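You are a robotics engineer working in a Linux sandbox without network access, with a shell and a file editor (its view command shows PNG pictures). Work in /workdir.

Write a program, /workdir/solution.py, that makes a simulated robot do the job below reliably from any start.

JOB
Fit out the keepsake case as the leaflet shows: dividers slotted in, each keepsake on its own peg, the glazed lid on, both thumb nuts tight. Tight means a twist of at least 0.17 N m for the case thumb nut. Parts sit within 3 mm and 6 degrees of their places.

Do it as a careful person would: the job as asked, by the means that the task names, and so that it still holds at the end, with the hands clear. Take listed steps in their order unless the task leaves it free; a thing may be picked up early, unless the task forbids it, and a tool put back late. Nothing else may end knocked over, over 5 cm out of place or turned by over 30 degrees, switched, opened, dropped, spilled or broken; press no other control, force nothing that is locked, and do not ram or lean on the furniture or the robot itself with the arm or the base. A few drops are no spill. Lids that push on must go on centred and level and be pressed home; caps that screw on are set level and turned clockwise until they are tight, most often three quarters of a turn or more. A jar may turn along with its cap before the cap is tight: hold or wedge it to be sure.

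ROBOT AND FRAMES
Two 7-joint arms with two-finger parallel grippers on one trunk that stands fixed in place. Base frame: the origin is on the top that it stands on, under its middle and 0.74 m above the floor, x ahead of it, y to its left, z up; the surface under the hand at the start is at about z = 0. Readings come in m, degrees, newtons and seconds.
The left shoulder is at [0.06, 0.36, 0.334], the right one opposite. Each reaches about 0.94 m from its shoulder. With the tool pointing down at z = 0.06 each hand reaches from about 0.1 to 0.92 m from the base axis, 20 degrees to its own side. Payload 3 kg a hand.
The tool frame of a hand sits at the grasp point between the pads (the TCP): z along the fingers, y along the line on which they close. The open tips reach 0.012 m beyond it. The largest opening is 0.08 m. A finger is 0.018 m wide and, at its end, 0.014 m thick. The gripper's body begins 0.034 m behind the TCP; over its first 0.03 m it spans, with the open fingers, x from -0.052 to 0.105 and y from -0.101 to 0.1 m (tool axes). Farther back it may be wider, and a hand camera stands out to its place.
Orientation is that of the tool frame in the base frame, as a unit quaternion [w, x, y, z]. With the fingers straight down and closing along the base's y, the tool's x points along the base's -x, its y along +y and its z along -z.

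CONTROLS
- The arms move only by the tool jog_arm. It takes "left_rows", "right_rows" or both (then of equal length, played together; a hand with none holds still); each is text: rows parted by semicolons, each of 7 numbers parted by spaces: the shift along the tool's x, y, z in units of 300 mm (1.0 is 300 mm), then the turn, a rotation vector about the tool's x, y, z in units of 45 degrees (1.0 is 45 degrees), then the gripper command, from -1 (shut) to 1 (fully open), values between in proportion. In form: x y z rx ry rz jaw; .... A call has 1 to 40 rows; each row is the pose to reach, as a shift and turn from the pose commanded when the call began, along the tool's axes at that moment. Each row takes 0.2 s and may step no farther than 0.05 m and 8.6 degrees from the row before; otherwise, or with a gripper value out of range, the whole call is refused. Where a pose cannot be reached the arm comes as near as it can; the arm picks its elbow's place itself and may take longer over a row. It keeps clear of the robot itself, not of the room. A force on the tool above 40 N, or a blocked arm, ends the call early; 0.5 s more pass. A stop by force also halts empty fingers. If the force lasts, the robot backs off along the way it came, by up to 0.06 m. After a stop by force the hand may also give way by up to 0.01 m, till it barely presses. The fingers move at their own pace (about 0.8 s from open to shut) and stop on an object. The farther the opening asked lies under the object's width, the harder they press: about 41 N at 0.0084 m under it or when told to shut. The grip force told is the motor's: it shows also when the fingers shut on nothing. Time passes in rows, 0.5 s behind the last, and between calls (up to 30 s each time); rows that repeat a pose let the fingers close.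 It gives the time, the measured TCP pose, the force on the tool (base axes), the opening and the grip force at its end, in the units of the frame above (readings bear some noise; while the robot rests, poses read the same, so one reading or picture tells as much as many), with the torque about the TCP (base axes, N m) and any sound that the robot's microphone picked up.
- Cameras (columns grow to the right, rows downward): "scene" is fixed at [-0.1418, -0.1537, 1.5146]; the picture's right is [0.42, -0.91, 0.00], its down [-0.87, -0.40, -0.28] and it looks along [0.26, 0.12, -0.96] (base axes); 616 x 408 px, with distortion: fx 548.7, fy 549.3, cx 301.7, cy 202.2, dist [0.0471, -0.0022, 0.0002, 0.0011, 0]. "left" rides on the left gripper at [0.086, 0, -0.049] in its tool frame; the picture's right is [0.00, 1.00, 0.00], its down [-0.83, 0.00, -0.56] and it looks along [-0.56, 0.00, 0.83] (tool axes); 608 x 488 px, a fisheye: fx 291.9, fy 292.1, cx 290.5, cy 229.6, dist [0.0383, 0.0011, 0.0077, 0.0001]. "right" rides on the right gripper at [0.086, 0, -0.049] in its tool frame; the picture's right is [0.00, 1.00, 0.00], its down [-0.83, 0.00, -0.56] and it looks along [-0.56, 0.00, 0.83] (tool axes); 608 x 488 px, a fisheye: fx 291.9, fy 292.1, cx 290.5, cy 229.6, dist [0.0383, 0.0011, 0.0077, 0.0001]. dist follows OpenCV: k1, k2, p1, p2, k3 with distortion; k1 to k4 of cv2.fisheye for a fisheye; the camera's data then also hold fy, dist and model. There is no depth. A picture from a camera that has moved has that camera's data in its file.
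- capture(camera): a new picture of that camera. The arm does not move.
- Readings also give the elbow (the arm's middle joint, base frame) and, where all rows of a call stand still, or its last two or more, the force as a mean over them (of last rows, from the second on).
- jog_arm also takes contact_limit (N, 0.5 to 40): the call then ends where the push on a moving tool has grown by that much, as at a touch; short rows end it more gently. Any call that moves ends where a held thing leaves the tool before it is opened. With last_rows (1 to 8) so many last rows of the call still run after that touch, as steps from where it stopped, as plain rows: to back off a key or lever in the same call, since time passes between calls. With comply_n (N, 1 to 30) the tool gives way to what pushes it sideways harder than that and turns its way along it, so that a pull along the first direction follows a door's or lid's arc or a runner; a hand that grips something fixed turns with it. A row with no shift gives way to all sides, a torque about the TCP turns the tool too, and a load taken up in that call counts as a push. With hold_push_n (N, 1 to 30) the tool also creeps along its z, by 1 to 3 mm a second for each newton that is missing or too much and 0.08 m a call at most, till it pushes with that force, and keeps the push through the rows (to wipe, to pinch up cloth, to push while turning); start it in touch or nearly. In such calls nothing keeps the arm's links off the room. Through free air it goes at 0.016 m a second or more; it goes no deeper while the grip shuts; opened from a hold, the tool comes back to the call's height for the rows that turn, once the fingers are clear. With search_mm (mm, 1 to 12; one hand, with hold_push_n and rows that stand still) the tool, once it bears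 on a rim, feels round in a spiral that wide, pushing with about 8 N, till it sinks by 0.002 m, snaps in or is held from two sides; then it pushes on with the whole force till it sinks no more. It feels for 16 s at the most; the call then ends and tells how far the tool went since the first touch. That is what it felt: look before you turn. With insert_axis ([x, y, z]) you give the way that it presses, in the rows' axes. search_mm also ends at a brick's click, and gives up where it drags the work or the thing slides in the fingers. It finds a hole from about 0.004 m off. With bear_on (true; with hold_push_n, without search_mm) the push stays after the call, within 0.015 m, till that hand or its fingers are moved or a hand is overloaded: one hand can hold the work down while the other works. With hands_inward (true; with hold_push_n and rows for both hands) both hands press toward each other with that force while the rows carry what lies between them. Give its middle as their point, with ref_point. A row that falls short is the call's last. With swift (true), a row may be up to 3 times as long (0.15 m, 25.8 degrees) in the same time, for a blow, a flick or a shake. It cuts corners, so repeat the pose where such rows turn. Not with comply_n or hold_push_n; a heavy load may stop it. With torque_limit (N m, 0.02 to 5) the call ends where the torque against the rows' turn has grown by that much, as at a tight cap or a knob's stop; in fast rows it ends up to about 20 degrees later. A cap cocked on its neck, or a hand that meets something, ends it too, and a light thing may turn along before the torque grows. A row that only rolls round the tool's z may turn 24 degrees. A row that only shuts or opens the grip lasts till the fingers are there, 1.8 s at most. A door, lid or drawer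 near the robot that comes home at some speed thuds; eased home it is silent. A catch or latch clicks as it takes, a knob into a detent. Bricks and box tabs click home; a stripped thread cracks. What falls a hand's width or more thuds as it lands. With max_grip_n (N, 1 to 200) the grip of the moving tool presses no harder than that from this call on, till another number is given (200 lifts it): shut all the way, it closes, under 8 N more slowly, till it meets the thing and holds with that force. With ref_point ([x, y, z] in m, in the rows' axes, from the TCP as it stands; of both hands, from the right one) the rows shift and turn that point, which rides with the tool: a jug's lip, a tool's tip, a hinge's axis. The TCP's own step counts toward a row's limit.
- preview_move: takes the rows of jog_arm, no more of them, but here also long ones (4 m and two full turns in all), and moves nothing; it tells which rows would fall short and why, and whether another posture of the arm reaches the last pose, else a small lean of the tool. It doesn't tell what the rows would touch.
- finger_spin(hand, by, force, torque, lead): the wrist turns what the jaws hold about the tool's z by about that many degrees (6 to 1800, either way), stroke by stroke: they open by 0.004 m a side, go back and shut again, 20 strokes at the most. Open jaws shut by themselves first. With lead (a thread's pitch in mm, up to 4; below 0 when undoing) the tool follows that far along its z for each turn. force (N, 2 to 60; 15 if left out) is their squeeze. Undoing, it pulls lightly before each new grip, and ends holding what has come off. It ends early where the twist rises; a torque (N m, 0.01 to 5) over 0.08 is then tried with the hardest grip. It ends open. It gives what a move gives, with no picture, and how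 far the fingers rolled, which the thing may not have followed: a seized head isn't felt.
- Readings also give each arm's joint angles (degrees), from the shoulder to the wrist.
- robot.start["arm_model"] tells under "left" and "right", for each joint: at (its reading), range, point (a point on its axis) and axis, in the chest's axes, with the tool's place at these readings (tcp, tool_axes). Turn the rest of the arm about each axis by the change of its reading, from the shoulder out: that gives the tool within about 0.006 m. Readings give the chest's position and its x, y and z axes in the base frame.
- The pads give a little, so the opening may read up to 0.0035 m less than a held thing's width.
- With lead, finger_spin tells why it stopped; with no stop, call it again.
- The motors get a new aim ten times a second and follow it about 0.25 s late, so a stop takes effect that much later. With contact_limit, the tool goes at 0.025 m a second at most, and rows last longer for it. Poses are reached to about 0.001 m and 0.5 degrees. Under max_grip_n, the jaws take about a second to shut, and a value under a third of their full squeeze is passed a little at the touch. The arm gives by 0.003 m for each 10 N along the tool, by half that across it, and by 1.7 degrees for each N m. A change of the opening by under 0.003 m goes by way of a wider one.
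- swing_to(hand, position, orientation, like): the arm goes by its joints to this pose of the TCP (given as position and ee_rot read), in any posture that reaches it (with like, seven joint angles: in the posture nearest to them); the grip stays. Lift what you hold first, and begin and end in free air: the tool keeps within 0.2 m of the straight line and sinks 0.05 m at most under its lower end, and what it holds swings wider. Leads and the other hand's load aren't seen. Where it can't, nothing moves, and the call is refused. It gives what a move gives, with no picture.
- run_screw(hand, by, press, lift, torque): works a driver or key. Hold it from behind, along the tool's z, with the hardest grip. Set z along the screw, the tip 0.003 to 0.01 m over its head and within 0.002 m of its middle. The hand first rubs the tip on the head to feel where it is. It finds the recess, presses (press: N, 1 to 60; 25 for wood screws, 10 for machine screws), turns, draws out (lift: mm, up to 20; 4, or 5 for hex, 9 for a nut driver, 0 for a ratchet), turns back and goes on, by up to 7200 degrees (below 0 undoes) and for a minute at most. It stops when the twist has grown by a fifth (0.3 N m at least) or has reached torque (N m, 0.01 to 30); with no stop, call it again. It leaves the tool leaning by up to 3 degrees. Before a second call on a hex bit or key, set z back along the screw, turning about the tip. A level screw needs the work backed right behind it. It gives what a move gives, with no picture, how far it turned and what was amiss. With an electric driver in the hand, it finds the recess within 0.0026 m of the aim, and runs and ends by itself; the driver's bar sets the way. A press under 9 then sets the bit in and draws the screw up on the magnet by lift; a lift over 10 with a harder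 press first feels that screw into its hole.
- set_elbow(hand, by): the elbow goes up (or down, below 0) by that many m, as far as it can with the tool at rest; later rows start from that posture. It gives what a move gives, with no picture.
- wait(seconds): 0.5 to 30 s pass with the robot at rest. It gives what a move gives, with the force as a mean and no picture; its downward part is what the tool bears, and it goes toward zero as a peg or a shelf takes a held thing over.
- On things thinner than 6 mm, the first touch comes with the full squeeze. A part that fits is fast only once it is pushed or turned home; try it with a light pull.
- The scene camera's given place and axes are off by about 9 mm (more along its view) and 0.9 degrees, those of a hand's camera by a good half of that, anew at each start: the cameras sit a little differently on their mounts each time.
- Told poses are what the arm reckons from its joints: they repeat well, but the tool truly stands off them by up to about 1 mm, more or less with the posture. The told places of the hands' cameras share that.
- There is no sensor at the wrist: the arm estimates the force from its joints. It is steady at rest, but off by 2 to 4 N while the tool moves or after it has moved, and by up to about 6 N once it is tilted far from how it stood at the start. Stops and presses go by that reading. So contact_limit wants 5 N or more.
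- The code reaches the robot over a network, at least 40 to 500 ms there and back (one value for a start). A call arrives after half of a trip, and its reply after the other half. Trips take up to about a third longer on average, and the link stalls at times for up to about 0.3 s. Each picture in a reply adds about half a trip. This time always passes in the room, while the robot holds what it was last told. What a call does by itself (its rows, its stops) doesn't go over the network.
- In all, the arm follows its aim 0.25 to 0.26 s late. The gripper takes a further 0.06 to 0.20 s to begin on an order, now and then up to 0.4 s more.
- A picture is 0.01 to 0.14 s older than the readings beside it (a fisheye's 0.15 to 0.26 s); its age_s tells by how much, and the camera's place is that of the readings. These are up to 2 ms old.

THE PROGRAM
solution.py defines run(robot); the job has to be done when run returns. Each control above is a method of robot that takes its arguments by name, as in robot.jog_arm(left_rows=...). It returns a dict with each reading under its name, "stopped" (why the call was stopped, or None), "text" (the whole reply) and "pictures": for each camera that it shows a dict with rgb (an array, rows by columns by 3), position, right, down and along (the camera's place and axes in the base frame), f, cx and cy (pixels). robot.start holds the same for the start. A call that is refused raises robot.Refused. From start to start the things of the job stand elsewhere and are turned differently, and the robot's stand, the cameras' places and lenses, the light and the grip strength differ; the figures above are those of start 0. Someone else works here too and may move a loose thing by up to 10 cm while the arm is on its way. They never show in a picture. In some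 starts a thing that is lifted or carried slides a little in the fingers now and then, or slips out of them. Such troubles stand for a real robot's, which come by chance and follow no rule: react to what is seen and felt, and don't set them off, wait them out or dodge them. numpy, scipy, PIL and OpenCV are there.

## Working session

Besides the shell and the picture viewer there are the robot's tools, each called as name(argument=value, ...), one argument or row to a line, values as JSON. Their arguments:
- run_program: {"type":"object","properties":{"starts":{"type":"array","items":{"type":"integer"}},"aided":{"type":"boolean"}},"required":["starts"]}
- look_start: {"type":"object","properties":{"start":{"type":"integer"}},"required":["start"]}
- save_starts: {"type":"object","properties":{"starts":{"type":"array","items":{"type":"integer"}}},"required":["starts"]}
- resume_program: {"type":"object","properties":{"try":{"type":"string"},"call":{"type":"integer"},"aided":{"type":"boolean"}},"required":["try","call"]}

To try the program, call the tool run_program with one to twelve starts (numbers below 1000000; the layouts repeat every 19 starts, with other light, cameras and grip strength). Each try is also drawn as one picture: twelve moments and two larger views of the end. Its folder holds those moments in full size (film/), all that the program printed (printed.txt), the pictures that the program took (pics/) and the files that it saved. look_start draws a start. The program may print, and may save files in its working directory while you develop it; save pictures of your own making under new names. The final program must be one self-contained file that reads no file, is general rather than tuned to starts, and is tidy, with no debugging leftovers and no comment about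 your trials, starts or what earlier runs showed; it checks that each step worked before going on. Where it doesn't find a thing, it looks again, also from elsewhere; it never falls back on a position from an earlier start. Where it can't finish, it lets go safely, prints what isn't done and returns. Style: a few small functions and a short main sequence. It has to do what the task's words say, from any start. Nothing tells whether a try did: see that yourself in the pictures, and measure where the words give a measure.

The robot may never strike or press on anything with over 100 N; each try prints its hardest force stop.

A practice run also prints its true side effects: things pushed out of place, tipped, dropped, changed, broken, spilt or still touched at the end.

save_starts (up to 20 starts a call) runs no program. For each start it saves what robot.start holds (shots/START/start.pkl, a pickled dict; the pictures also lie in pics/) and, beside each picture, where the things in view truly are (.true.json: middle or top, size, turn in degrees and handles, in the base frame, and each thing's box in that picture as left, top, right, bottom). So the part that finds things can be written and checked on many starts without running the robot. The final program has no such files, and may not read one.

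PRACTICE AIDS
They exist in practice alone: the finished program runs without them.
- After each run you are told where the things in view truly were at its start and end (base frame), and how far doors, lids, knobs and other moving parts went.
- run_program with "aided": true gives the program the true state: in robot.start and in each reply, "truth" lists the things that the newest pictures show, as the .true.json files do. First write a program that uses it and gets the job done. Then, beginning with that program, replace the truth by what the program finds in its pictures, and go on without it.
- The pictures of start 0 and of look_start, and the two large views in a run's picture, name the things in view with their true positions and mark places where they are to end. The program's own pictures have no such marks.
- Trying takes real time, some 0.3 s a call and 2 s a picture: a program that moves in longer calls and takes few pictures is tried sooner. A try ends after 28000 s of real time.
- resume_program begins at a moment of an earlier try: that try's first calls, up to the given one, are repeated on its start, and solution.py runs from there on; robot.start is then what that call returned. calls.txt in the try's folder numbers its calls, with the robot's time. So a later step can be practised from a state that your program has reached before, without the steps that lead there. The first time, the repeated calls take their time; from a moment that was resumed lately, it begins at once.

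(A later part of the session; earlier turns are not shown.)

```bash
cd /workdir/dev; cat p1_geom.py p2_view.py; cat ed.py; cat h1.py; cat mk.sh; cat lg.sh
```

```text
"""Fit out the keepsake case: dividers, keepsakes, lid and thumb nuts, in the leaflet's order.

Lengths are in metres and angles in degrees. A frame is a 4 x 4 matrix; a part's frame sits in the
middle of its underside, with z up. A stance is a tool pose as x, y, z, yaw, pitch, roll, where
all angles zero means fingers down and the camera on the robot's side.
"""
import itertools
from collections import namedtuple
from contextlib import suppress
from functools import cached_property

import cv2
import numpy as np
from scipy.ndimage import gaussian_filter, gaussian_filter1d
from scipy.spatial.transform import Rotation

MM = 0.001
UP = np.array([0.0, 0.0, 1.0])
SPOKES = np.array([[np.cos(angle), np.sin(angle), 0] for angle in np.radians(np.arange(0, 360, 6))])


class Trouble(Exception):
    """A step did not work out."""


# ---------------------------------------------------------------- frames

def frame(x=0.0, y=0.0, z=0.0, yaw=0.0, pitch=0.0, roll=0.0):
    angles = np.radians([yaw, pitch, roll])
    (cy, cp, cr), (sy, sp, sr) = np.cos(angles).tolist(), np.sin(angles).tolist()
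    return np.array([[cy * cp, cy * sp * sr - sy * cr, cy * sp * cr + sy * sr, x],
                     [sy * cp, sy * sp * sr + cy * cr, sy * sp * cr - cy * sr, y],
                     [-sp, cp * sr, cp * cr, z], [0, 0, 0, 1]])


def inverse(of):
    return np.linalg.inv(of)


def apply(of, points):
    return np.asarray(points, float) @ of[:3, :3].T + of[:3, 3]


def unit(vectors):
    return vectors / (np.linalg.norm(vectors, axis=-1, keepdims=True) + 1e-12)


def heading(of, axis=0):
    return np.degrees(np.arctan2(of[1, axis], of[0, axis]))


def lean(of):
    return np.degrees(np.arccos(np.clip(of[2, 2], -1, 1)))


def wrap(angle, period=360):
    return (angle + period / 2) % period - period / 2


def level(of, z):
    return frame(*of[:2, 3], z, heading(of))


def apart(one, other):
    """The distance between two frames and the angle between their z axes."""
    between = inverse(one) @ other
    return np.array([np.linalg.norm(between[:3, 3]), lean(between)])


FINGERS_DOWN = frame(pitch=180)


def tool_frame(stance):
    return frame(*stance) @ FINGERS_DOWN


def stance_of(tool, near_yaw=0.0):
    turn = tool @ FINGERS_DOWN
    pitch, roll = np.degrees(np.arctan2([-turn[2, 0], turn[2, 1]], [np.hypot(*turn[:2, 0]), turn[2, 2]]))
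    return np.array([*tool[:3, 3], near_yaw + wrap(heading(turn) - near_yaw), pitch, roll])


# ---------------------------------------------------------------- shapes (sizes given in mm)

class Block:
    """A box with boxes cut out of it; each is (middle x, middle y, length, width, bottom, top)."""

    def __init__(self, box, *cuts):
        boxes = np.array([box, *cuts], float) * MM
        self.middles = np.c_[boxes[:, :2], boxes[:, 4:].mean(1)]
        self.halves = np.c_[boxes[:, 2:4], boxes[:, 5] - boxes[:, 4]] / 2
        self.height = boxes[0, 5]
        self.points, self.tangents = self._creases()

    def distance(self, points):
        """Roughly how far points are outside; below zero inside."""
        axes = np.moveaxis(points, -1, 0)
        each = [np.max([np.abs(axis - middle) - half for axis, middle, half in zip(axes, *box)], axis=0)
                for box in zip(self.middles, self.halves)]
        return np.max([each[0], *(-cut for cut in each[1:])], axis=0)

    def edges(self, eye):
        return self.points, self.tangents

    def skin(self, spacing=0.005):
        """Points on the faces of the uncut box."""
        middle, half = self.middles[0], self.halves[0]
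        steps = np.stack(np.meshgrid(*(np.linspace(-1, 1, int(2 * h / spacing) + 2) for h in half)), axis=-1).reshape(-1, 3)
        return middle + half * steps[np.abs(steps).max(1) == 1]

    def _creases(self):
        points, tangents = [], []
        signs = np.array(list(itertools.product((-1, 1), repeat=2)))
        lows, highs = self.middles - self.halves, self.middles + self.halves
        lows, highs = np.maximum(lows, lows[0]), np.minimum(highs, highs[0])
        for (middle, half), axis, sign in itertools.product(zip((lows + highs) / 2, (highs - lows) / 2), range(3), signs):
            along, *across = np.roll(np.eye(3), -axis, axis=0)
            count = int(np.clip(half[axis] / (2.5 * MM), 5, 40))
            line = middle + (np.linspace(-1, 1, 2 * count + 1)[1::2, None] * along + sign @ across) * half
            solid = (self.distance(line[:, None] + signs @ across * 0.1 * MM) < 0).sum(1)
            points.extend(line[solid % 2 == 1])
            tangents.extend([along] * np.sum(solid % 2))
        return np.array(points), np.array(tangents)


class Turned:
    """A solid of revolution; its profile is a row of (radius, height) from the foot up."""

    def __init__(self, *profile):
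        self.radii, self.heights = np.array(profile, float).T * MM
        self.height, self.radius = self.heights[-1], self.radii.max()

    def radius_at(self, height):
        return np.interp(height, self.heights, self.radii)

    def distance(self, points):
        height = points[..., 2]
        aside = np.sqrt(points[..., 0] ** 2 + points[..., 1] ** 2) - self.radius_at(height)
        return np.max([aside, -height, height - self.height], axis=0)

    def skin(self):
        return np.vstack([radius * SPOKES[::5] + height * UP for radius, height in zip(self.radii, self.heights)])

    def edges(self, eye):
        """Points on the outline as seen from eye, with the outline's direction."""
        points = [radius * SPOKES + height * UP for radius, height in zip(self.radii, self.heights)]
        tangents = [np.cross(UP, SPOKES)] * len(points)
        for low, high in itertools.pairwise(np.c_[self.radii, self.heights]):
            flare, rise = high - low
            grazing = (low[0] + flare * (eye[2] - low[1]) / rise) / (np.hypot(*eye[:2]) + 1e-9)
            for side in (-1, 1) if abs(grazing) < 1 else ():
                angle = np.arctan2(eye[1], eye[0]) + side * np.arccos(grazing)
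                plane = np.array([[np.cos(angle), np.sin(angle), 0], UP])
                share = np.linspace(0, 1, int(np.hypot(flare, rise) / MM) + 2)[1:-1, None]
                points.append((low + share * (high - low)) @ plane)
                tangents.append(np.tile(unit((high - low) @ plane), (len(share), 1)))
        points, tangents = np.vstack(points), np.vstack(tangents)
        behind = ~blocked(self, points, 2 * points - eye, 0.04)
        return points[behind], tangents[behind]


class Assembly:
    """Shapes that belong together, each with its frame."""

    def __init__(self, *members):
        self.members = members

    def distance(self, points):
        return np.min([shape.distance(apply(inverse(pose), points)) for shape, pose in self.members], axis=0)

    def skin(self):
        return np.vstack([apply(pose, shape.skin()) for shape, pose in self.members])

    def edges(self, eye):
        each = [(pose, *shape.edges(apply(inverse(pose), eye))) for shape, pose in self.members]
        return (np.vstack([apply(pose, points) for pose, points, _ in each]),
                np.vstack([tangents @ pose[:3, :3].T for pose, _, tangents in each]))


def blocked(shape, points, eye, length=0.1):
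    """Whether shape stands in the first stretch of the way from each point to eye."""
    way = length * np.linspace(0.1, 1, 48)[:, None] ** 2
    return shape.distance(points[:, None] + unit(eye - points)[:, None] * way).min(1) < -0.1 * MM


MAT_Z = 0.009
FLOOR, RIM, PEG_TOP, STUD_TOP, STUD_X = 0.008, 0.049, 0.0155, 0.073, 0.133
DIVIDER_HEIGHT, LID_HEIGHT, CELL = 0.026, 0.016, 0.062
CASE = Block((0, 0, 288, 148, 0, 49), (0, 0, 244, 120, 8, 100))
LONG_DIVIDER = Block((0, 0, 249, 4, 0, 26), *[(x, 0, 4.8, 5, 12.7, 27) for x in (-62, 0, 62)])
SHORT_DIVIDER = Block((0, 0, 124.8, 4, 0, 26), (0, 0, 4.8, 5, -1, 13.3))
LID = Block((0, 0, 288, 148, 0, 16), (0, 0, 244, 116, -40, 56))
STUDS = Assembly(*[(Turned((6, 49), (6, 73)), frame(x)) for x in (-STUD_X, STUD_X)])
HOLDER = Block((0, 0, 18, 22, 0, 11))
MAT = Block((0, 0, 350, 700, 0, 9))
LEAFLET = Block((100, 0, 200, 420, 0, 323))
WALL = Assembly((Block((272, 0, 200, 3000, 0, 900)), frame()), (Block((254, 0, 200, 3000, 175, 900)), frame()))
ARM_BASE = Assembly((Turned((78, 0), (72, 140), (65, 200), (65, 420)), frame()),
                    (Block((-80, 0, 150, 190, 0, 120)), frame()))
MAST = Assembly((Turned((52, 0), (52, 30), (25, 31), (25, 600)), frame(-0.02)), (Block((-20, 0, 120, 50, 0, 115)), frame()))
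SHAPES = {
    "urchin shell": Turned((8.5, 0), (13.5, 3.4), (15, 7), (15, 11.3), (13.3, 16.4), (9.2, 19.7), (3, 22)),
    "pine cone": Turned((7, 0), (11, 4.7), (13.4, 13.6), (12.4, 21.2), (8.1, 30), (3.1, 37)),
    "thread reel": Turned((11.3, 0), (12.8, 1.3), (12.8, 3), (12.1, 3.3), (12.1, 28.7), (12.8, 29), (12.8, 30.7), (11.3, 32)),
    "table bell": Turned((13.7, 0), (14, 1.2), (11.2, 4.5), (9.8, 17.5), (3, 23.5), (2.8, 29), (4.6, 31.1), (1.8, 36)),
    "bottle cork": Turned((11.9, 0), (10.4, 18.1), (13.4, 20.9), (13.6, 29.3), (7.8, 35)),
    "chess pawn": Turned((12.3, 0), (12.9, 6.5), (7.5, 10.5), (4.8, 22), (9.8, 23.3), (5.4, 24.5), (8.1, 30.5), (7.2, 35.5), (2.5, 38)),
    "toy lighthouse": Turned((12.3, 0), (8.6, 25.5), (10.5, 25.8), (10.5, 27), (6.4, 27.2), (7.1, 31.8), (0.7, 38)),
    "painted egg": Turned((5.9, 0), (10.4, 3.5), (12.4, 8.2), (13.2, 14.8), (12.3, 21.3), (9.7, 27.8), (5.7, 32.6), (1, 35)),
    "thumb nut": Turned((11.5, 0), (12.3, 0.8), (12.3, 9.2), (11.5, 10)),
}


# ---------------------------------------------------------------- pictures

CAMERA_MOUNT = frame(0.086, 0, -0.049) @ frame(pitch=-34.2) @ frame(yaw=90)


def finger_thickness(z):
    """A finger's thickness at a place along the tool's z."""
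    return np.interp(z, [-0.021, -0.005], [0.0236, 0.013])


class View:
    """A picture of a hand's fisheye camera; error is how the camera really sits on its mount."""

    def __init__(self, picture, gap, error):
        self.image = picture["rgb"].astype(np.float32)
        self.focal = np.array([picture["f"], picture["fy"]])
        self.centre = np.array([picture["cx"], picture["cy"]])
        self.lens = [*picture["dist"][::-1], 1.0]
        self.told = frame(*picture["position"])
        self.told[:3, :3] = Rotation.from_matrix(np.c_[picture["right"], picture["down"], picture["along"]]).as_matrix()
        self.tool = self.told @ inverse(CAMERA_MOUNT)
        self.camera = self.told @ error
        self.gap = gap

    def project(self, points):
        x, y, z = np.moveaxis(apply(inverse(self.camera), points), -1, 0)
        aside = np.sqrt(x * x + y * y) + 1e-12
        angle = np.arctan2(aside, z)
        scale = angle * np.polyval(self.lens, angle ** 2) / aside
        return np.stack([x * scale * self.focal[0] + self.centre[0], y * scale * self.focal[1] + self.centre[1]], axis=-1)

    def sees(self, points):
        """Whether points are in the picture and not behind the hand itself."""
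        pixels = self.project(points)
        seen = np.all((pixels > 4) & (pixels < np.array(self.image.shape[1::-1]) - 5), axis=-1)
        seen &= np.linalg.norm((pixels - self.centre) / self.focal, axis=-1) < 1.08
        eye = apply(inverse(self.tool), self.camera[:3, 3])
        way = apply(inverse(self.tool), points) - eye
        for x in (-0.009, -0.003, 0.003, 0.009):
            share = (x - eye[0]) / np.minimum(way[..., 0], -1e-9)
            out, z = np.abs(eye[1] + share * way[..., 1]) - self.gap / 2, eye[2] + share * way[..., 2]
            finger = (out > -MM) & (out < finger_thickness(z) + 3 * MM) & (z < 0.013)
            seen &= ~((share < 1) & (finger | (z < -0.031)))
        return seen


def sample(image, pixels):
    flat = pixels.reshape(-1, pixels.shape[-2], 2).astype(np.float32)
    return cv2.remap(image, flat, None, cv2.INTER_LINEAR).reshape(pixels.shape[:-1] + image.shape[2:])


# ---------------------------------------------------------------- fitting shapes to edges

Fit = namedtuple("Fit", "pose support count")
SCAN = np.arange(-24, 24.1, 0.25)


def edge_scan(shape, pose, view, in_front=()):
    """The shape's visible edge points, their picture normals, and the edge strength along those."""
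    eye = apply(inverse(pose), view.camera[:3, 3])
    points, tangents = shape.edges(eye)
    seen = view.sees(apply(pose, points))
    seen[seen] = ~blocked(shape, points[seen], eye)
    for other, other_pose in in_front:
        into = inverse(other_pose) @ pose
        seen[seen] = ~blocked(other, apply(into, points[seen]), apply(into, eye), 0.15)
    points, tangents = points[seen], tangents[seen]
    if len(points) < 3:
        return np.zeros((0, 3)), np.zeros((0, 2)), np.zeros((0, len(SCAN)))
    pixels = view.project(apply(pose, points))
    along = unit(view.project(apply(pose, points + 0.1 * MM * tangents)) - pixels)
    normals = along[:, ::-1] * [-1, 1]
    line = pixels[:, None] + SCAN[:, None] * normals[:, None]
    colours = np.mean([sample(view.image, line + shift * along[:, None]) for shift in (-1, 0, 1)], axis=0)
    return points, normals, 4 * np.linalg.norm(gaussian_filter1d(colours, 2.5, axis=1, order=1), axis=2)


def scan_index(offsets):
    return np.clip(np.rint((offsets - SCAN[0]) * 4).astype(int), 2, len(SCAN) - 3)


def best_step(slopes, strength, now, reach):
    """The change of parameters that puts most points on edges, by a search that narrows down."""
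    chance, rows, step = np.random.default_rng(0), np.arange(len(slopes)), np.zeros(len(now))
    for spread in np.geomspace(reach / 2, 0.4, 8):
        score = gaussian_filter1d(strength / (strength + 8), 4 * min(spread / 3, 1.2), axis=1)
        scatter = np.linalg.inv(slopes.T @ slopes / (len(rows) * spread ** 2) + np.eye(len(now)))
        tries = np.vstack([step, chance.multivariate_normal(step, scatter, 500)])
        merit = score[rows, scan_index(tries @ slopes.T)].mean(1) - 0.002 * np.sum((now + tries) ** 2, axis=1)
        step = tries[np.argsort(-merit)[:4]].mean(0)
    return step


def nearest_edges(strength, offsets):
    """The edge next to each offset, to a fraction of a pixel, and whether there is one."""
    rows = np.arange(len(offsets))
    peaks = (strength >= np.roll(strength, 1, 1)) & (strength >= np.roll(strength, -1, 1))
    at = scan_index(SCAN[np.argmax(peaks * strength * np.exp(-0.5 * (SCAN - offsets[:, None]) ** 2), axis=1)])
    before, peak, after = (strength[rows, at + shift] for shift in (-1, 0, 1))
    found = SCAN[at] + 0.125 * np.clip((after - before) / (2 * peak - before - after + 1e-9), -1, 1)
    return found, (peak > 3) & (np.abs(found - offsets) < 2)


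def fit_edges(shape, views, pose_in, spread, reaches, in_front=()):
    """Parameters that lay the shape's edges on those in the views; pose_in(view, parameters) places it."""
    spread = np.array(spread, float)
    now, probes = np.zeros(len(spread)), np.eye(len(spread)) * 1e-3
    for reach in reaches:
        slopes, strength = [], []
        for view in views:
            points, normals, scan = edge_scan(shape, pose_in(view, now * spread), view, in_front)
            base, *moved = (view.project(apply(pose_in(view, (now + probe) * spread), points)) for probe in (0, *probes))
            slopes.append(np.sum((np.array(moved) - base) * normals, axis=2).T / 1e-3)
            strength.append(scan)
        slopes, strength = np.vstack(slopes), np.vstack(strength)
        if len(slopes) < 12:
            return now * spread, 0.0, 0
        step = best_step(slopes, strength, now, reach) if reach > 1 else 0 * now
        for _ in range(6):
            found, there = nearest_edges(strength, slopes @ step)
            weights = there / (1 + ((found - slopes @ step) / 0.5) ** 2)
            step = np.linalg.solve(slopes.T * weights @ slopes + np.eye(len(now)), slopes.T @ (weights * found) - now)
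        now += step
    return now * spread, np.mean(there & (np.abs(found - slopes @ step) < 1)), len(slopes)


def fit(shape, guess, views, shift_mm, turn_deg, reaches=(8, 3, 1), in_front=(), about=0.0):
    """Refine a pose that is known to within shift_mm along its axes and turn_deg about them."""
    def pose_in(_, p):
        return guess @ frame(z=about) @ frame(*p[:3], *p[:2:-1]) @ frame(z=-about)

    spread = np.r_[np.broadcast_to(shift_mm, 3) * MM, np.broadcast_to(turn_deg, 3)]
    found, support, count = fit_edges(shape, views, pose_in, spread, reaches, in_front)
    return Fit(pose_in(None, found), support, count)


def fit_mount(views, case):
    """The camera's error on its mount and the case's pose, from uncorrected views of the case."""
    def pose_in(view, p):
        return view.told @ inverse(view.told @ frame(*p[:6])) @ guess @ frame(*p[6:])

    chance, best, mount = np.random.default_rng(0), 0.55, None
    spread = [6 * MM, 6 * MM, 9 * MM, 0.8, 0.8, 0.8, 6 * MM, 6 * MM, 0.2 * MM, 2]
    for tries in range(24):
        guess = level(case, MAT_Z) @ frame(*chance.normal(size=4) * [7 * MM, 7 * MM, 0, 1])
        found, support, _ = fit_edges(CASE, views, pose_in, spread, (20, 10, 4, 1, 1))
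        if support > best:
            best, mount, case = support, frame(*found[:6]), guess @ frame(*found[6:])
        if best > 0.84 and tries > 6:
            break
    if mount is None:
        raise Trouble("the pictures of the case do not agree")
    return mount, case
def sub(f,a,b):
    s=open(f).read(); assert s.count(a)==1,(f,a,s.count(a)); open(f,'w').write(s.replace(a,b))
def fn(f,name,text,indent=''):
    """replace def name in file f by text ('' deletes)"""
    import re
    s=open(f).read(); m=re.search(r'^%sdef %s\(.*?(?=\n\n%s%s\S|\Z)'%(indent,name,'' if indent else '\n',indent) if not indent else r'^%sdef %s\(.*?(?=\n\n    def |\n\n    @|\n\n\n|\Z)'%(indent,name),s,re.S|re.M); assert m,(f,name)
    end=m.end()
    if not text:
        while s[end:end+1]=='\n': end+=1
    open(f,'w').write(s[:m.start()]+text.strip('\n')+('\n' if end==len(s) and text else '')+s[end:])
from devlib import *
from f2 import Fake
TN={'case':'keepsake case','lid':'glazed case lid','thumb nut':'case thumb nut'}
def layout(n):
    d=json.load(open(f'../shots/{n}/pics/000_scene.true.json')); ts=d if isinstance(d,list) else d['things']
    T={}
    for t in ts: T.setdefault(t['name'],[]).append(t)
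    b=Bench(Fake,leaflet_parts()); c=T['keepsake case'][0]
    b.place_case(frame(*c['centre'][:2],MAT_Z,wrap(c['yaw']+90,180)-90))
    ld=T['long divider'][0]['centre']; b.mat=frame(ld[0]+.058,ld[1])
    behind=b.mat@frame(.1855); b.fixtures.append((LEAFLET,behind@frame(z=.005,pitch=30))); b.walls.append((WALL,behind))
    for p in b.parts:
        l=T.get(TN.get(p.name,p.name))
        if not l: print('missing',n,p.name); continue
        t=l.pop(0); p.truth=t
        loc=apply(inverse(b.mat),t['centre']); out=np.abs(loc[:2])-MAT.halves[0,:2]
        yaw=t['yaw'] if t['tilt']<5 else (0 if loc[0]>0 else 180) if out[0]>out[1] else (90 if loc[1]>0 else -90)
        p.pose=frame(*t['centre'],yaw,t['tilt'])@inverse(p.kind.middle)
        p.pose=settled(p.kind,p.pose[None],b.ground)[0]
    note_holders(b)
    return b
def best(b,options,arms):
    moves=[]
    for (cost,tools,plan),(arm,extra) in itertools.product(options,arms.items()):
        st=[arm.stance(t) for t in tools]; strain=max(arm.strain(s) for s in st)
        moves.append(Move(cost+extra+strain,arm,st,plan))
    moves=sorted((m for m in moves if m.cost<50),key=lambda m:m.cost)
    return moves
def plan(b,p):
    seat=b.case.pose@p.seat
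    far={arm:min(8,arm.strain(np.r_[seat[:3,3],arm.easy_yaw(seat[:3,3]),0,0])) for arm in b.arms}
    m=best(b,grip_options(b,p,upright_grips(p.kind),p.kind.gap),far)
    if m: return 'direct' if far[m[0].arm]<8 else 'handover',m
    if p.kind.round:
        m=best(b,itertools.islice(grip_options(b,p,slanted_grips(p),p.kind.gap+.006),250),dict.fromkeys(b.arms,0))
        if m: return 'slant',m
    return 'NONE',[]
if __name__=='__main__':
  for n in map(int,sys.argv[1:]):
    b=layout(n)
    for p in b.parts:
        if p.pose is None: continue
        t0=time.time(); how,m=plan(b,p)
        if how!='direct' or m[0].cost>3.0:
            print(n,p.name,(p.pose[:2,3]*1e3).round(),'tilt %d'%lean(p.pose),how,len(m),*(['%.1f'%m[0].cost,m[0].arm.side,(m[0].stances[1]*[1e3,1e3,1e3,1,1,1]).round(), 'tilt after %d'%lean(set_down_pose(p.kind,inverse(m[0].plan))[1]@inverse(m[0].plan)) if how=='slant' else ''] if m else []),'zone %.1f'%(1e3*min(z.distance(apply(tool_frame(m[0].stances[1]),hand_points(.036))-c).min() for z,c in b.zones)) if m else '','%.1fs'%(time.time()-t0))
        p.seated=True; b.place_case(b.case.pose)
#!/bin/bash
# mk.sh test.py : build solution.py from modules + dev hook + test
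cd /workdir/dev; cat p[0-9]_*.py hook.py "$@" > ../solution.py; python -c "import ast;ast.parse(open('../solution.py').read())"
#!/bin/bash
# lg.sh RUN [width]
grep -v 'head pan\| preview \| search \|take TROUBLE\|approach TROUBLE\|calibrate\|make_out' /workdir/runs/$1/log.txt | cut -d'|' -f1 | sed 's/, / /g; s/\.0\b//g; s/ $//' | cut -d' ' -f1,3- | cut -c1-${2:-150}
```

```bash
cd /workdir/runs; ls -d 033*; grep -h 'finger_spin' 033*/log.txt | cut -c1-330 | head -30; cat ../dev/x11.py
```

```text
033_start61
033_start64
033_start76
033_start87
033_start94
#126 t219 finger_spin  None ['fingers rolled: 360.0', 'strokes: 4'] [42, 11, -3, 148, 2, 21, -53]
#130 t262 finger_spin  None ['fingers rolled: 720.0', 'strokes: 5'] [-21, 20, 54, 146, -38, 26, -204]
#134 t312 finger_spin  None ['fingers rolled: 720.0', 'strokes: 5'] [-25, 23, 58, 146, -46, 29, -199]
#138 t341 finger_spin  None ['fingers rolled: 330.0', 'strokes: 3'] [-21, 21, 54, 146, -40, 27, -173]
#252 t497 finger_spin  None ['fingers rolled: 120.0', 'strokes: 4'] [-24, 22, 56, 146, -42, 28, -175]
#256 t515 finger_spin  None ['fingers rolled: 120.0', 'strokes: 2'] [-25, 23, 57, 146, -44, 28, -174]
#260 t533 finger_spin  None ['fingers rolled: 120.0', 'strokes: 2'] [-26, 24, 58, 146, -45, 28, -173]
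#132 t282 finger_spin  None ['fingers rolled: 360.0', 'strokes: 4'] [30, 30, 24, 118, -20, 36, -38]
#136 t334 finger_spin  None ['fingers rolled: 720.0', 'strokes: 6'] [28, 31, 26, 118, -22, 36, -38]
#140 t386 finger_spin  None ['fingers rolled: 720.0', 'strokes: 6'] [28, 31, 26, 118, -22, 36, -38]
#144 t408 finger_spin  None ['fingers rolled: 330.0', 'strokes: 3'] [5, 43, 51, 116, -49, 45, -172]
#258 t579 finger_spin STOP the twist at the wrist rose to the torque asked for ['fingers rolled: 28.0', 'strokes: 2', 'stopped: the twist at the wrist rose to the torque asked for'] [19, 35, 35, 117, -32, 38, -82]
#262 t591 finger_spin  None ['fingers rolled: 120.0', 'strokes: 2'] [2, 46, 54, 115, -52, 47, -190]
#266 t611 finger_spin  None ['fingers rolled: 120.0', 'strokes: 2'] [2, 46, 54, 115, -52, 47, -191]


SIG={0: {'keepsake case': [0.407, 0.115], 'urchin shell': [0.271, -0.251], 'pine cone': [0.385, -0.061], 'chess pawn': [0.402, -0.107], 'painted egg': [0.115, -0.097], 'glazed case lid': [0.368, 0.452]}, 1: {'keepsake case': [0.407, 0.215], 'urchin shell': [0.177, 0.061], 'pine cone': [0.256, -0.163], 'chess pawn': [0.058, 0.069], 'painted egg': [0.503, -0.128], 'glazed case lid': [0.347, 0.475]}, 2: {'keepsake case': [0.407, 0.115], 'urchin shell': [0.13, -0.104], 'pine cone': [0.289, -0.281], 'chess pawn': [0.439, -0.267], 'painted egg': [0.278, -0.174], 'glazed case lid': [0.273, 0.393]}, 3: {'keepsake case': [0.407, 0.115], 'urchin shell': [0.508, -0.154], 'pine cone': [0.139, -0.051], 'chess pawn': [0.175, -0.278], 'painted egg': [0.12, 0.031], 'glazed case lid': [0.304, 0.354]}, 4: {'keepsake case': [0.4, 0.118], 'urchin shell': [0.288, -0.12], 'pine cone': [0.226, -0.246], 'chess pawn': [0.126, -0.012], 'painted egg': [0.378, -0.262], 'glazed case lid': [0.288, 0.401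]}, 5: {'keepsake case': [0.407, 0.115], 'urchin shell': [0.092, -0.218], 'pine cone': [0.317, -0.075], 'chess pawn': [0.127, -0.063], 'painted egg': [0.31, -0.271], 'glazed case lid': [0.299, 0.461]}, 6: {'keepsake case': [0.421, 0.202], 'urchin shell': [0.114, 0.152], 'pine cone': [0.418, -0.222], 'chess pawn': [0.58, -0.03], 'painted egg': [0.074, -0.038], 'glazed case lid': [0.3, 0.557]}, 7: {'keepsake case': [0.407, 0.215], 'urchin shell': [0.589, -0.084], 'pine cone': [0.265, -0.128], 'chess pawn': [0.22, 0.035], 'painted egg': [0.152, 0.25], 'glazed case lid': [0.386, 0.544]}, 8: {'keepsake case': [0.407, 0.065], 'urchin shell': [0.2, -0.111], 'pine cone': [0.117, -0.07], 'chess pawn': [0.374, -0.196], 'painted egg': [0.42, -0.14], 'glazed case lid': [0.317, 0.34]}, 9: {'keepsake case': [0.407, 0.215], 'urchin shell': [0.269, -0.13], 'pine cone': [0.2, 0.028], 'chess pawn': [0.3, 0.037], 'painted egg': [0.131, 0.175], 'glazed case lid': [0.367, 0.503]}, 10: {'keepsake case': [0.407, 0.215], 'urchin shell': [0.432, -0.101], 'pine cone': [0.464, -0.179], 'chess pawn': [0.329, -0.185], 'painted egg': [0.143, 0.073], 'glazed case lid': [0.347, 0.475]}, 11: {'keepsake case': [0.407, 0.215], 'urchin shell': [0.294, -0.182], 'pine cone': [0.2, -0.162], 'chess pawn': [0.188, -0.097], 'painted egg': [0.409, -0.109], 'glazed case lid': [0.288, 0.536]}, 12: {'keepsake case': [0.407, 0.115], 'urchin shell': [0.537, -0.132], 'pine cone': [0.078, -0.126], 'chess pawn': [0.144, 0.134], 'painted egg': [0.47, -0.162], 'glazed case lid': [0.339, 0.475]}, 13: {'keepsake case': [0.407, 0.165], 'urchin shell': [0.18, -0.008], 'pine cone': [0.059, 0.061], 'chess pawn': [0.2, -0.154], 'painted egg': [0.123, 0.111], 'glazed case lid': [0.294, 0.449]}, 14: {'keepsake case': [0.404, 0.172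], 'urchin shell': [0.108, 0.132], 'pine cone': [0.416, -0.061], 'chess pawn': [0.107, 0.04], 'painted egg': [0.187, -0.132], 'glazed case lid': [0.302, 0.529]}, 15: {'keepsake case': [0.357, 0.065], 'urchin shell': [0.267, -0.154], 'pine cone': [0.204, -0.317], 'chess pawn': [0.052, -0.08], 'painted egg': [0.522, -0.259], 'glazed case lid': [0.264, 0.41]}, 16: {'keepsake case': [0.432, 0.086], 'urchin shell': [0.605, -0.175], 'pine cone': [0.297, -0.092], 'chess pawn': [0.457, -0.178], 'painted egg': [0.194, -0.005], 'glazed case lid': [0.36, 0.429]}, 17: {'keepsake case': [0.407, 0.215], 'urchin shell': [0.211, 0.033], 'pine cone': [0.078, -0.054], 'chess pawn': [0.226, -0.161], 'painted egg': [0.101, 0.205], 'glazed case lid': [0.346, 0.559]}, 18: {'keepsake case': [0.407, 0.015], 'urchin shell': [0.397, -0.173], 'pine cone': [0.536, -0.261], 'chess pawn': [0.108, -0.04], 'painted egg': [0.219, -0.158], 'glazed case lid': [0.356, 0.344]}}
def main(robot):
    DEV['limit'],DEV['patience']=1100,3
    T={t['name']:t['centre'][:2] for t in robot.start.get('truth') or []}
    n=min(SIG,key=lambda n:np.mean([np.linalg.norm(np.subtract(T[k],v)) for k,v in SIG[n].items() if k in T] or [9]))
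    b=Bench(robot,leaflet_parts())
    for b.arm in b.arms:
        b.arm.grip(0); b.arm.grip(0); log('GRIP',b.arm.side,robot.last[b.arm.side+'_grip_force']); b.arm.grip(OPEN)
        b.arm.move(raised(b.arm.aim, max(0, 0.37 - b.arm.aim[2]))); b.park()
    survey(b); note_holders(b)
    (nut_probe if n in (11,18) else shell_probe)(b)
    retire(b)

def nut_probe(b):
    robot=b.robot; install(b,b.parts[12]); part=b.parts[13]; DEV['part']=part
    for _ in range(4):
        if b.load: set_down(b)
        locate(b,part)
        try:
            if take(b,part): break
        except Trouble as e: print(e); part.doubtful=True; free_hand(b)
    insert(b,part); arm=b.arm; b.load=None; seat=b.case.pose@part.seat
    def see(what):
        v=arm.look(); t=[t for t in robot.truth['case thumb nut'] if t['centre'][2]>.05][0]; c=robot.truth['keepsake case'][0]
        log('NUT',what,'yaw',t['yaw'],'case',c['yaw'],'at',t['centre'],'tool',mm(arm.at)[:4]); return v,t
    see('begin')
    for by in (360,720,720,330):
        r=arm.read(robot.finger_spin(hand=arm.side,by=by,force=20,torque=.19,lead=1.0)); arm.aim,arm.gap=arm.at,arm.opening
        v,t=see('spin %s'%r['fingers rolled'])
        nut=fit(part.shape,frame(*t['centre'][:2],t['foot_top_z'][0]),[v],(1.5,1.5,1),(.1,.1,.01)).pose
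        arm.move(np.r_[nut[:2,3],nut[2,3]+part.kind.hold,arm.aim[3],0,0])
    def turn(what,force,dz,step,count,rows,start=25):
        gap=arm.gap; v=arm.look(); nut=fit(part.shape,frame(*arm.at[:2],seat[2,3]),[v],(1.5,1.5,1),(.1,.1,.01)).pose
        arm.move(np.r_[nut[:2,3],seat[2,3]+part.kind.hold+dz*MM,arm.easy_yaw(arm.aim)+start,0,0]); idle=arm.twist
        arm.grip(0,force); arm.grip(0,force); felt=[]; op=[]; g=robot.last[arm.side+'_grip_force']
        for _ in range(count):
            arm.jog(rows_between([arm.aim,arm.aim-[0,0,0,step,0,0]],.01,8)+[arm.aim-[0,0,0,step,0,0]]*rows); felt.append(arm.twist); op.append(round(arm.opening*1e3,1))
        arm.grip(gap); log('felt',idle,felt,arm.twist,'grip',g,op); see(what)
    turn('approach 20N',20,0,4,16,2)
    turn('wring 42',42,0,5,11,2)
    turn('wring 200',200,0,5,11,2)
    turn('wring fast',200,0,80,1,2,40)
    turn('wring low',200,-2,5,11,2)
    turn('wring high',200,2.5,5,11,2)
    for tq in (.22,.26,.32):
        arm.move(np.r_[arm.aim[:2],seat[2,3]+part.kind.hold,arm.aim[3:]])
        r=arm.read(robot.finger_spin(hand=arm.side,by=120,force=40,torque=tq)); arm.aim,arm.gap=arm.at,arm.opening; see('spin tq %s %s'%(tq,r['fingers rolled']))
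    turn('wring 200',200,0,5,11,2)
    part.seated=True; let_go(b,part.kind)

def shell_probe(b):
    robot=b.robot; part=b.parts[4]; b.use(b.arms[0]); arm=b.arm
    def stance(roll,in_hand,along=0,aside=0,yaw=45):
        unturned=frame(yaw=heading(FINGERS_DOWN@in_hand))
        seat=part.seat@frame(yaw=yaw)@frame(aside*MM,along*MM)@frame(z=.006,roll=roll)@frame(z=-.006)@unturned
        tool=b.case.pose@seat@inverse(in_hand)
        return arm.stance(tool)
    def report(what,goal,left):
        l=robot.last; log('PROBE',what,'left %.1f'%(left*1e3),'lag',mm(arm.at-goal)[:2],'F',l['left_contact_force'],l['left_wrist_torque'],str(l['stopped'])[:150])
    def empty(rolls):
        ih=inverse(tool_frame([0,0,.022,0,0,0]))
        for roll,along in rolls:
            arm.gap=.0285; g=stance(roll,ih,along); b.choose([(0,[tool_frame(raised(g,.045))],None)])
            follow_case(b,[arm.look()]); g=stance(roll,ih,along); arm.jog(rows_between([arm.aim,raised(g,.021)],.01,8))
            left=arm.lower(raised(g,-5*MM),MM,7)-5*MM; report('empty roll %s along %s goal %s open %.1f'%(roll,along,mm(g),arm.opening*1e3),g,left); arm.move(raised(g,.045),step=.01)
    empty([(0,0),(3.5,0),(7,0),(7,2)])
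    install(b,b.parts[0]); install(b,b.parts[1]); b.use(b.arms[0]); arm=b.arm
    empty([(7,0),(7,-1.5),(10,0)])
    DEV['part']=part
    for _ in range(5):
        if b.load: set_down(b)
        locate(b,part)
        try:
            if take(b,part): break
        except Trouble as e: print(e); part.doubtful=True; free_hand(b)
    arm=b.arm
    if arm.side!='left':
        class R:
            def __getitem__(s,k): return robot.last[k.replace('left',arm.side)]
    def report(what,goal,left):
        l=robot.last; log('PROBE',what,'left %.1f'%(left*1e3),'lag',mm(arm.at-goal)[:2],'F',l[arm.side+'_contact_force'],l[arm.side+'_wrist_torque'],str(l['stopped'])[:150])
    def aim(roll,along,aside):
        g=stance(roll,b.in_hand,along,aside); b.choose([(0,[tool_frame(raised(g,.0495))],None)])
        view=look_at_load(b); follow_case(b,[view],[(part.shape,view.tool@b.in_hand)]); log('case',P(b.case.pose)[:4],robot.truth['keepsake case'][0]['centre'])
        return stance(roll,b.in_hand,along,aside)
    for roll,along,aside in [(7,0,0),(7,-1,0),(7,-2,0),(7,1,0),(3.5,0,0),(3.5,-1,0),(0,0,0),(7,-1,1.2),(7,-1,-1.2),(10,-1,0),(7,-3,0),(7,0,0)]:
        g=aim(roll,along,aside); arm.jog(rows_between([arm.aim,raised(g,.0125)],.01,8))
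        report('roll %s along %s aside %s'%(roll,along,aside),g,arm.lower(g,MM,7)); arm.move(raised(g,.0495),step=.005)
    for roll,along,aside in [(7,-2.5,0),(7,-1,2),(7,1.5,0)]:
        g=aim(roll,along,aside); arm.jog(rows_between([arm.aim,raised(g,.0125)],.01,8))
        report('before search roll %s along %s aside %s'%(roll,along,aside),g,arm.lower(g,MM,7))
        arm.jog([arm.aim]*2,hold_push_n=8,search_mm=3); report('searched',g,arm.at[2]-g[2]); arm.aim=arm.at; arm.move(raised(arm.aim,.045),step=.005)
    insert(b,part); let_go(b,part.kind); check_seat(b,part)
```

```bash
cd /workdir/runs; grep -h 'finger_spin' 0[23]*/log.txt | grep STOP | sed 's/^#[0-9]* t[0-9]* //' | sed 's/\[.*//' | sed 's/[0-9.]\+/N/g' | sort | uniq -c | sort -rn | head; echo; cat 033_start94/calls.txt | grep -i spin | head -8 | cut -c1-250
```

```text
     44 finger_spin STOP the twist at the wrist rose to the torque asked for 
      1 finger_spin STOP it turns too hard, or the strokes slip, at about N N m 

132 282.0 s finger_spin
136 334.2 s finger_spin
140 386.1 s finger_spin
144 407.9 s finger_spin
258 578.7 s finger_spin
262 590.9 s finger_spin
266 610.6 s finger_spin
```

```bash
cd /workdir/runs; grep -h 'NUT\|felt\|GRIP' 033_start87/log.txt 033_start94/log.txt | cut -c1-230; grep -l 'turns too hard' */log.txt; grep -h -B6 -A6 'turns too hard' */log.txt | cut -c1-260
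```

```text
#2 t3 GRIP left 17.2
#8 t14 GRIP right 17.2
#125 t191 NUT begin yaw 163.0 case -90.0 at [0.407, 0.081, 0.086] tool [406.9, 80.6, 96.9, -90.2]
#128 t220 NUT spin 360.0 yaw 163.0 case -90.0 at [0.407, 0.081, 0.085] tool [406.6, 80.4, 95.6, -90.2]
#132 t263 NUT spin 720.0 yaw 164.0 case -91.0 at [0.403, 0.081, 0.083] tool [402.5, 81.1, 94.4, -270.4]
#136 t314 NUT spin 720.0 yaw 164.0 case -91.0 at [0.401, 0.08, 0.081] tool [400.6, 80.2, 91.2, -271.0]
#140 t342 NUT spin 330.0 yaw -166.0 case -92.0 at [0.399, 0.08, 0.08] tool [398.5, 80.0, 91.2, -241.3]
#163 t372 felt 0.23 [0.24, 0.22, 0.23, 0.3, 0.41, 0.4, 0.42, 0.49, 0.43, 0.43, 0.45, 0.43, 0.42, 0.3, 0.28, 0.36] 0.24 grip 21.6 [23.7, 23.7, 23.7, 23.7, 23.7, 23.7, 23.7, 23.7, 23.7, 23.7, 23.7, 23.7, 23.7, 24.0, 24.3, 24.3]
#165 t373 NUT approach 20N yaw 147.0 case -92.0 at [0.401, 0.081, 0.08] tool [400.1, 79.0, 89.5, -123.3]
#182 t393 felt 0.27 [0.21, 0.28, 0.23, 0.43, 0.43, 0.32, 0.19, 0.13, 0.16, 0.39, 0.4] 0.21 grip 22.2 [24.3, 24.0, 23.7, 23.7, 24.0, 24.3, 24.3, 24.0, 24.0, 23.7, 24.0]
#184 t394 NUT wring 42 yaw 146.0 case -91.0 at [0.402, 0.081, 0.08] tool [401.9, 81.9, 89.3, -114.5]
#201 t414 felt 0.25 [0.31, 0.22, 0.21, 0.34, 0.43, 0.36, 0.29, 0.17, 0.29, 0.35, 0.45] 0.2 grip 22.4 [24.3, 24.3, 24.0, 23.7, 24.0, 24.3, 24.3, 24.3, 24.0, 23.7, 24.0]
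#203 t415 NUT wring 200 yaw 146.0 case -91.0 at [0.403, 0.081, 0.08] tool [402.8, 82.6, 89.7, -114.4]
#210 t426 felt 0.34 [0.21] 0.17 grip 22.0 [24.3]
#212 t427 NUT wring fast yaw 146.0 case -91.0 at [0.404, 0.082, 0.08] tool [403.7, 83.1, 89.5, -124.1]
#229 t447 felt 0.22 [0.21, 0.23, 0.33, 0.41, 0.45, 0.45, 0.33, 0.31, 0.3, 0.48, 0.52] 0.28 grip 21.8 [24.3, 24.3, 24.0, 23.7, 23.7, 24.0, 24.3, 24.3, 24.0, 23.7, 23.7]
#231 t448 NUT wring low yaw 145.0 case -91.0 at [0.405, 0.082, 0.08] tool [404.8, 82.9, 87.7, -114.2]
#248 t468 felt 0.35 [0.37, 0.2, 0.25, 0.33, 0.43, 0.44, 0.26, 0.33, 0.35, 0.32, 0.59] 0.42 grip 22.3 [24.0, 24.0, 23.7, 23.4, 23.4, 23.7, 24.0, 24.0, 23.7, 23.4, 23.4]
#250 t470 NUT wring high yaw 145.0 case -91.0 at [0.406, 0.083, 0.08] tool [406.2, 83.4, 92.0, -113.8]
#254 t498 NUT spin tq 0.22 120.0 yaw 143.0 case -91.0 at [0.404, 0.084, 0.08] tool [404.0, 83.1, 90.2, -243.9]
#258 t516 NUT spin tq 0.26 120.0 yaw 143.0 case -91.0 at [0.404, 0.084, 0.08] tool [403.4, 82.6, 90.1, -243.8]
#262 t534 NUT spin tq 0.32 120.0 yaw 142.0 case -91.0 at [0.403, 0.083, 0.08] tool [402.5, 83.4, 90.0, -243.5]
#279 t558 felt 0.34 [0.45, 0.32, 0.37, 0.36, 0.48, 0.43, 0.3, 0.27, 0.13, 0.09, 0.25] 0.15 grip 22.0 [24.3, 24.3, 24.0, 23.7, 23.7, 24.0, 24.3, 24.3, 24.0, 24.0, 23.7]
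#281 t559 NUT wring 200 yaw 142.0 case -91.0 at [0.404, 0.084, 0.08] tool [404.4, 82.4, 89.0, -113.9]
#2 t3 GRIP left 16.0
#8 t18 GRIP right 17.4
#131 t254 NUT begin yaw -58.0 case -90.0 at [0.406, -0.118, 0.086] tool [406.2, -119.6, 95.5, -105.3]
#134 t283 NUT spin 360.0 yaw -59.0 case -90.0 at [0.405, -0.118, 0.085] tool [405.0, -118.6, 94.8, -105.5]
#138 t336 NUT spin 720.0 yaw -61.0 case -90.0 at [0.404, -0.118, 0.083] tool [404.1, -118.7, 93.1, -106.8]
#142 t387 NUT spin 720.0 yaw -61.0 case -91.0 at [0.402, -0.118, 0.081] tool [402.7, -117.2, 90.9, -107.0]
#146 t409 NUT spin 330.0 yaw -32.0 case -91.0 at [0.401, -0.118, 0.08] tool [402.2, -118.8, 91.6, -257.4]
#169 t444 felt 0.0 [-0.09, -0.02, -0.02, 0.15, 0.07, 0.11, 0.1, 0.07, 0.04, 0.13, 0.22, 0.4, 0.28, 0.21, 0.15, 0.11] 0.12 grip 22.5 [23.8, 23.8, 23.8, 23.7, 23.7, 23.8, 23.8, 23.7, 23.7, 23.7, 23.7, 23.8, 24.1, 24.2, 24.3, 24.2]
#171 t446 NUT approach 20N yaw -75.0 case -91.0 at [0.402, -0.118, 0.08] tool [402.3, -118.7, 89.4, -138.4]
#188 t471 felt -0.05 [0.12, 0.06, 0.23, 0.21, 0.15, 0.17, 0.12, 0.0, 0.0, 0.12, 0.22] 0.13 grip 22.1 [24.2, 23.8, 23.7, 23.8, 24.1, 24.2, 24.3, 24.1, 23.8, 23.8, 24.1]
#190 t472 NUT wring 42 yaw -78.0 case -91.0 at [0.403, -0.118, 0.08] tool [403.0, -117.9, 89.7, -129.1]
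#207 t496 felt 0.18 [0.08, 0.07, 0.04, 0.08, 0.22, 0.0, 0.15, -0.1, -0.01, 0.38, 0.2] 0.03 grip 22.3 [24.3, 24.1, 23.8, 23.7, 23.9, 24.2, 24.3, 24.1, 23.9, 23.7, 23.8]
#209 t498 NUT wring 200 yaw -79.0 case -90.0 at [0.404, -0.118, 0.08] tool [404.6, -117.6, 89.2, -129.0]
#216 t510 felt 0.05 [0.07] -0.01 grip 21.7 [24.3]
#218 t512 NUT wring fast yaw -79.0 case -90.0 at [0.405, -0.118, 0.08] tool [405.5, -117.2, 89.9, -139.0]
#235 t536 felt -0.09 [0.13, -0.05, 0.05, 0.23, 0.32, 0.08, 0.19, 0.13, 0.06, 0.15, 0.21] -0.02 grip 22.3 [24.3, 24.1, 23.9, 23.7, 23.8, 24.2, 24.3, 24.2, 23.9, 23.7, 23.9]
#237 t538 NUT wring low yaw -79.0 case -90.0 at [0.406, -0.118, 0.08] tool [406.1, -117.6, 87.7, -129.1]
#254 t562 felt 0.09 [0.23, 0.09, -0.05, 0.15, 0.34, 0.07, 0.09, -0.02, 0.02, 0.05, 0.28] 0.04 grip 22.2 [24.1, 23.9, 23.7, 23.5, 23.7, 23.9, 24.1, 23.9, 23.7, 23.5, 23.7]
#256 t563 NUT wring high yaw -79.0 case -90.0 at [0.407, -0.118, 0.08] tool [407.3, -117.5, 92.2, -128.8]
#260 t580 NUT spin tq 0.22 28.0 yaw -80.0 case -90.0 at [0.407, -0.118, 0.08] tool [407.6, -117.5, 89.4, -156.9]
#264 t592 NUT spin tq 0.26 120.0 yaw -80.0 case -90.0 at [0.407, -0.118, 0.08] tool [406.8, -118.2, 89.7, -277.1]
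#268 t612 NUT spin tq 0.32 120.0 yaw -81.0 case -90.0 at [0.406, -0.118, 0.08] tool [406.3, -117.1, 90.0, -277.0]
#285 t640 felt 0.06 [0.07, 0.18, -0.12, 0.09, 0.14, 0.05, 0.12, 0.13, 0.08, -0.02, 0.12] -0.04 grip 22.6 [24.2, 24.2, 24.1, 23.7, 23.8, 24.1, 24.3, 24.2, 24.1, 23.8, 23.8]
#287 t641 NUT wring 200 yaw -81.0 case -90.0 at [0.407, -0.118, 0.08] tool [406.9, -118.6, 89.4, -129.1]
029_start66/log.txt
#618 t1043 take width 24.0 in hand [-0.4, 0.0, -15.1, 134.6, 0.2, -0.2] | 0.94/81 0.94/81 0.86/177 0.88/96 0.84/278 0.84/101
#623 t1048 look_at_load change [-0.0, -0.0, 0.0, -0.0, 0.0, 0.0] at [403.0, 81.0, 95.0] err [-0.2, -1.7, -0.8] tilt 0/0 | 179:1.00/65
#623 t1048 take_aim goal [404.0, 80.8, 88.8, -89.8, 0.2, 0.0] case [403.0, 213.9, 9.0, -89.8] [0.403, 0.214, 0.046] | 179:1.00/65 0.73/431
#625 t1051 lower left 6.9 lag [-0.1, -0.1, 6.9, 0.1] F [-1.4, 1.0, -1.0, -0.03, -0.11, 0.02] | 
#626 t1079 finger_spin  None ['fingers rolled: 360.0', 'strokes: 4'] [58, 11, -17, 148, 6, 22, -55]
#630 t1145 finger_spin  None ['fingers rolled: 1040.0', 'strokes: 7'] [-4, 14, 39, 147, -25, 23, -173]
#634 t1216 finger_spin STOP it turns too hard, or the strokes slip, at about 0.24 N m ['fingers rolled: 764.0', 'strokes: 7', 'stopped: it turns too hard, or the strokes slip, at about 0.24 N m'] [10, 12, 27, 148, -14, 21, -56]
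#638 t1278 finger_spin  None ['fingers rolled: 770.0', 'strokes: 8'] [-25, 23, 58, 146, -44, 28, -205]
#642 t1355 finger_spin  None ['fingers rolled: 666.0', 'strokes: 7'] [-6, 15, 41, 147, -27, 24, -103]
#645 t1357 tighten TROUBLE it does not come tight 0.98/100 0.86/101 0.88/101 0.89/105 0.90/105
#645 t1357 PRINT thumb nut: it does not come tight
#648 t1360 preview left hand would fall short: row 25, 26 (row 25: joint 2, 7 at its end (1 is at the shoulder); short by 0.007 m and 104.0 degrees; another posture of the arm rea
#684 t1418 search case NONE [([0.401, 0.213, 0.046], 0)] | 
```

```bash
cd /workdir/runs; for d in 032*; do echo $d; grep -h 'finger_spin\|wring' $d/log.txt | sed 's/the twist at the wrist rose to the torque asked for//g; s/finger_spin//; s/fingers rolled: //; s/strokes: //' | cut -d' ' -f3- | cut -c1-40 | tr '\n' '|' | sed "s/\[[-0-9, ]*|/|/g; s/[]['\"]//g; s/ None//g; s/  */ /g"; echo; done; cat ../dev/n2.py
```

```text
032_start59
 360.0, 3 | 910.0, 6 | 900.0, 6 |wring 0.21 | 360.0, 4 | 1040.0, 7 | STOP 775.0, 7, stopped: |wring 0.29 7, 2, 11, 163, -2, 15, -74 |
032_start61
 360.0, 3 | 910.0, 6 | 900.0, 6 |wring 0.31 | 360.0, 4 | 1050.0, 7 | STOP 749.0, 7, stopped: |wring 0.33 46, 45, 18, 91, -17, 47, -5|
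032_start64
 360.0, 4 | 1080.0, 7 | STOP 724.0, 7, stopped: |wring 0.15 | STOP 30.0, 2, stopped: |wring 0.21 |
032_start65
 360.0, 3 | 910.0, 6 | 900.0, 6 |wring 0.09 | STOP 2.0, 2, stopped: |wring 0.10 | STOP 2.0, 2, stopped: |wring 0.23 | 360.0, 5 | 880.0, 6 | 900.0, 6 | STOP 146.0, 3, stopped: |wring 0.13 | STOP 17.0, 2, stopped: |wring 0.04 | STOP 81.0, 4, stopped: |wring 0.13 -6, 4, 29, 160, -8, 16, -69| STOP 224.0, 7, stopped: |wring 0.16 | STOP 80.0, 4, stopped: |wring 0.10 |
032_start70
 360.0, 3 | 900.0, 6 | 900.0, 6 |wring 0.21 | 360.0, 3 | 900.0, 6 | STOP 867.0, 7, stopped: | 240.0, 4 |wring 0.09 | STOP 2.0, 2, stopped: |wring 0.18 | STOP 2.0, 2, stopped: |wring 0.27 |
032_start76
 360.0, 3 | 910.0, 6 | STOP 852.0, 7, stopped: |wring 0.33 | 360.0, 4 | 1070.0, 7 | STOP 714.0, 7, stopped: |wring 0.28 46, 45, 17, 91, -16, 47, -5|
032_start86
 360.0, 4 | 1070.0, 7 | 779.0, 7 |wring 0.19 | 240.0, 5 |wring 0.20 | 360.0, 3 | 910.0, 6 | 900.0, 6 |wring 0.12 | 240.0, 7 |wring 0.20 |
032_start87
 360.0, 4 | 1040.0, 7 | STOP 764.0, 7, stopped: |wring 0.07 | STOP 1.0, 2, stopped: |wring 0.17 | STOP 29.0, 2, stopped: |wring 0.16 | STOP 1.0, 2, stopped: |wring 0.11 | STOP 1.0, 2, stopped: | STOP 29.0, 2, stopped: |wring 0.04 |
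032_start88
 360.0, 3 | 910.0, 6 | 907.0, 7 |wring 0.15 | STOP 12.0, 2, stopped: |wring 0.20 | 360.0, 4 | 1070.0, 7 | STOP 739.0, 7, stopped: |wring 0.16 46, 45, 17, 90, -16, 48, -6| STOP 172.0, 4, stopped: |wring 0.21 46, 45, 18, 90, -17, 47, -6|
032_start90
 360.0, 3 | 900.0, 6 | 900.0, 6 |wring 0.27 58, 19, -7, 135, 5, 26, -19| 360.0, 3 | 910.0, 6 | 900.0, 6 |wring 0.25 50, 55, 16, 72, -16, 55, -7|
032_start92
 360.0, 3 | 910.0, 6 | 900.0, 6 |wring 0.18 | STOP 1.0, 2, stopped: |wring 0.25 | 360.0, 3 | 910.0, 6 | 900.0, 6 |wring 0.10 | STOP 157.0, 6, stopped: |wring 0.20 |
032_start94
 360.0, 4 | 1070.0, 7 | STOP 724.0, 7, stopped: |wring 0.15 | STOP 16.0, 2, stopped: |wring 0.17 | STOP 22.0, 2, stopped: |wring 0.00 | STOP 21.0, 2, stopped: |wring 0.25 | 360.0, 3 | 910.0, 6 | 900.0, 6 |wring 0.17 | STOP 22.0, 2, stopped: |wring 0.20 |
import pickle,sys,numpy as np
for s in sys.argv[1:]:
    m=pickle.load(open(f'/workdir/runs/{s}/meta.pkl','rb'))
    L=[l for l in open(f'/workdir/runs/{s}/log.txt')]
    starts=[int(l.split()[0][1:]) for l in L if '===== thumb nut' in l]+[10**6]
    for a,b in zip(starts,starts[1:]):
        ev=[(int(l.split()[0][1:]),('s'+l.split('rolled: ')[1].split(".0'")[0]+('!' if 'STOP' in l else '')) if 'finger_spin' in l else 'w'+l.split()[3]) for l in L if ('finger_spin' in l or ' wring ' in l) and a<=int(l.split()[0][1:])<b]
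        if not ev: continue
        k0=max(k for k in m['shots'] if k<ev[0][0]); sh=m['shots'][k0]
        nuts=[t for t in sh['truth'] if t['name']=='case thumb nut']
        n=max(nuts,key=lambda t:t['centre'][2]); c=np.array(n['centre'][:2]); y=n['yaw']; tot=0; out=[]; pend=0
        cy=[t['yaw'] for t in sh['truth'] if t['name']=='keepsake case'][0]; y-=cy
        items=sorted(ev+[(k,None) for k in m['shots'] if ev[0][0]<k<=ev[-1][0]+9])
        for k,e in items:
            if e:
                out.append(e)
                if e[0]=='s': pend+=float(e[1:].rstrip('!'))
            else:
                tr=m['shots'][k]['truth']; nuts=[t for t in tr if t['name']=='case thumb nut' and np.linalg.norm(t['centre'][:2]-c)<.03]
                if not nuts: continue
                cy=[t['yaw'] for t in tr if t['name']=='keepsake case'][0]
                y2=nuts[0]['yaw']-cy; d=y-y2; d=d+360*np.floor((pend+25-d)/360); tot+=d; y=y2; pend=0; out.append('[%d]'%tot)
        w=[l for l in L if ' take width' in l and a<=int(l.split()[0][1:])<b]
        print(s[4:],sh['hand'][0],w[-1].split()[4],' '.join(out))
```

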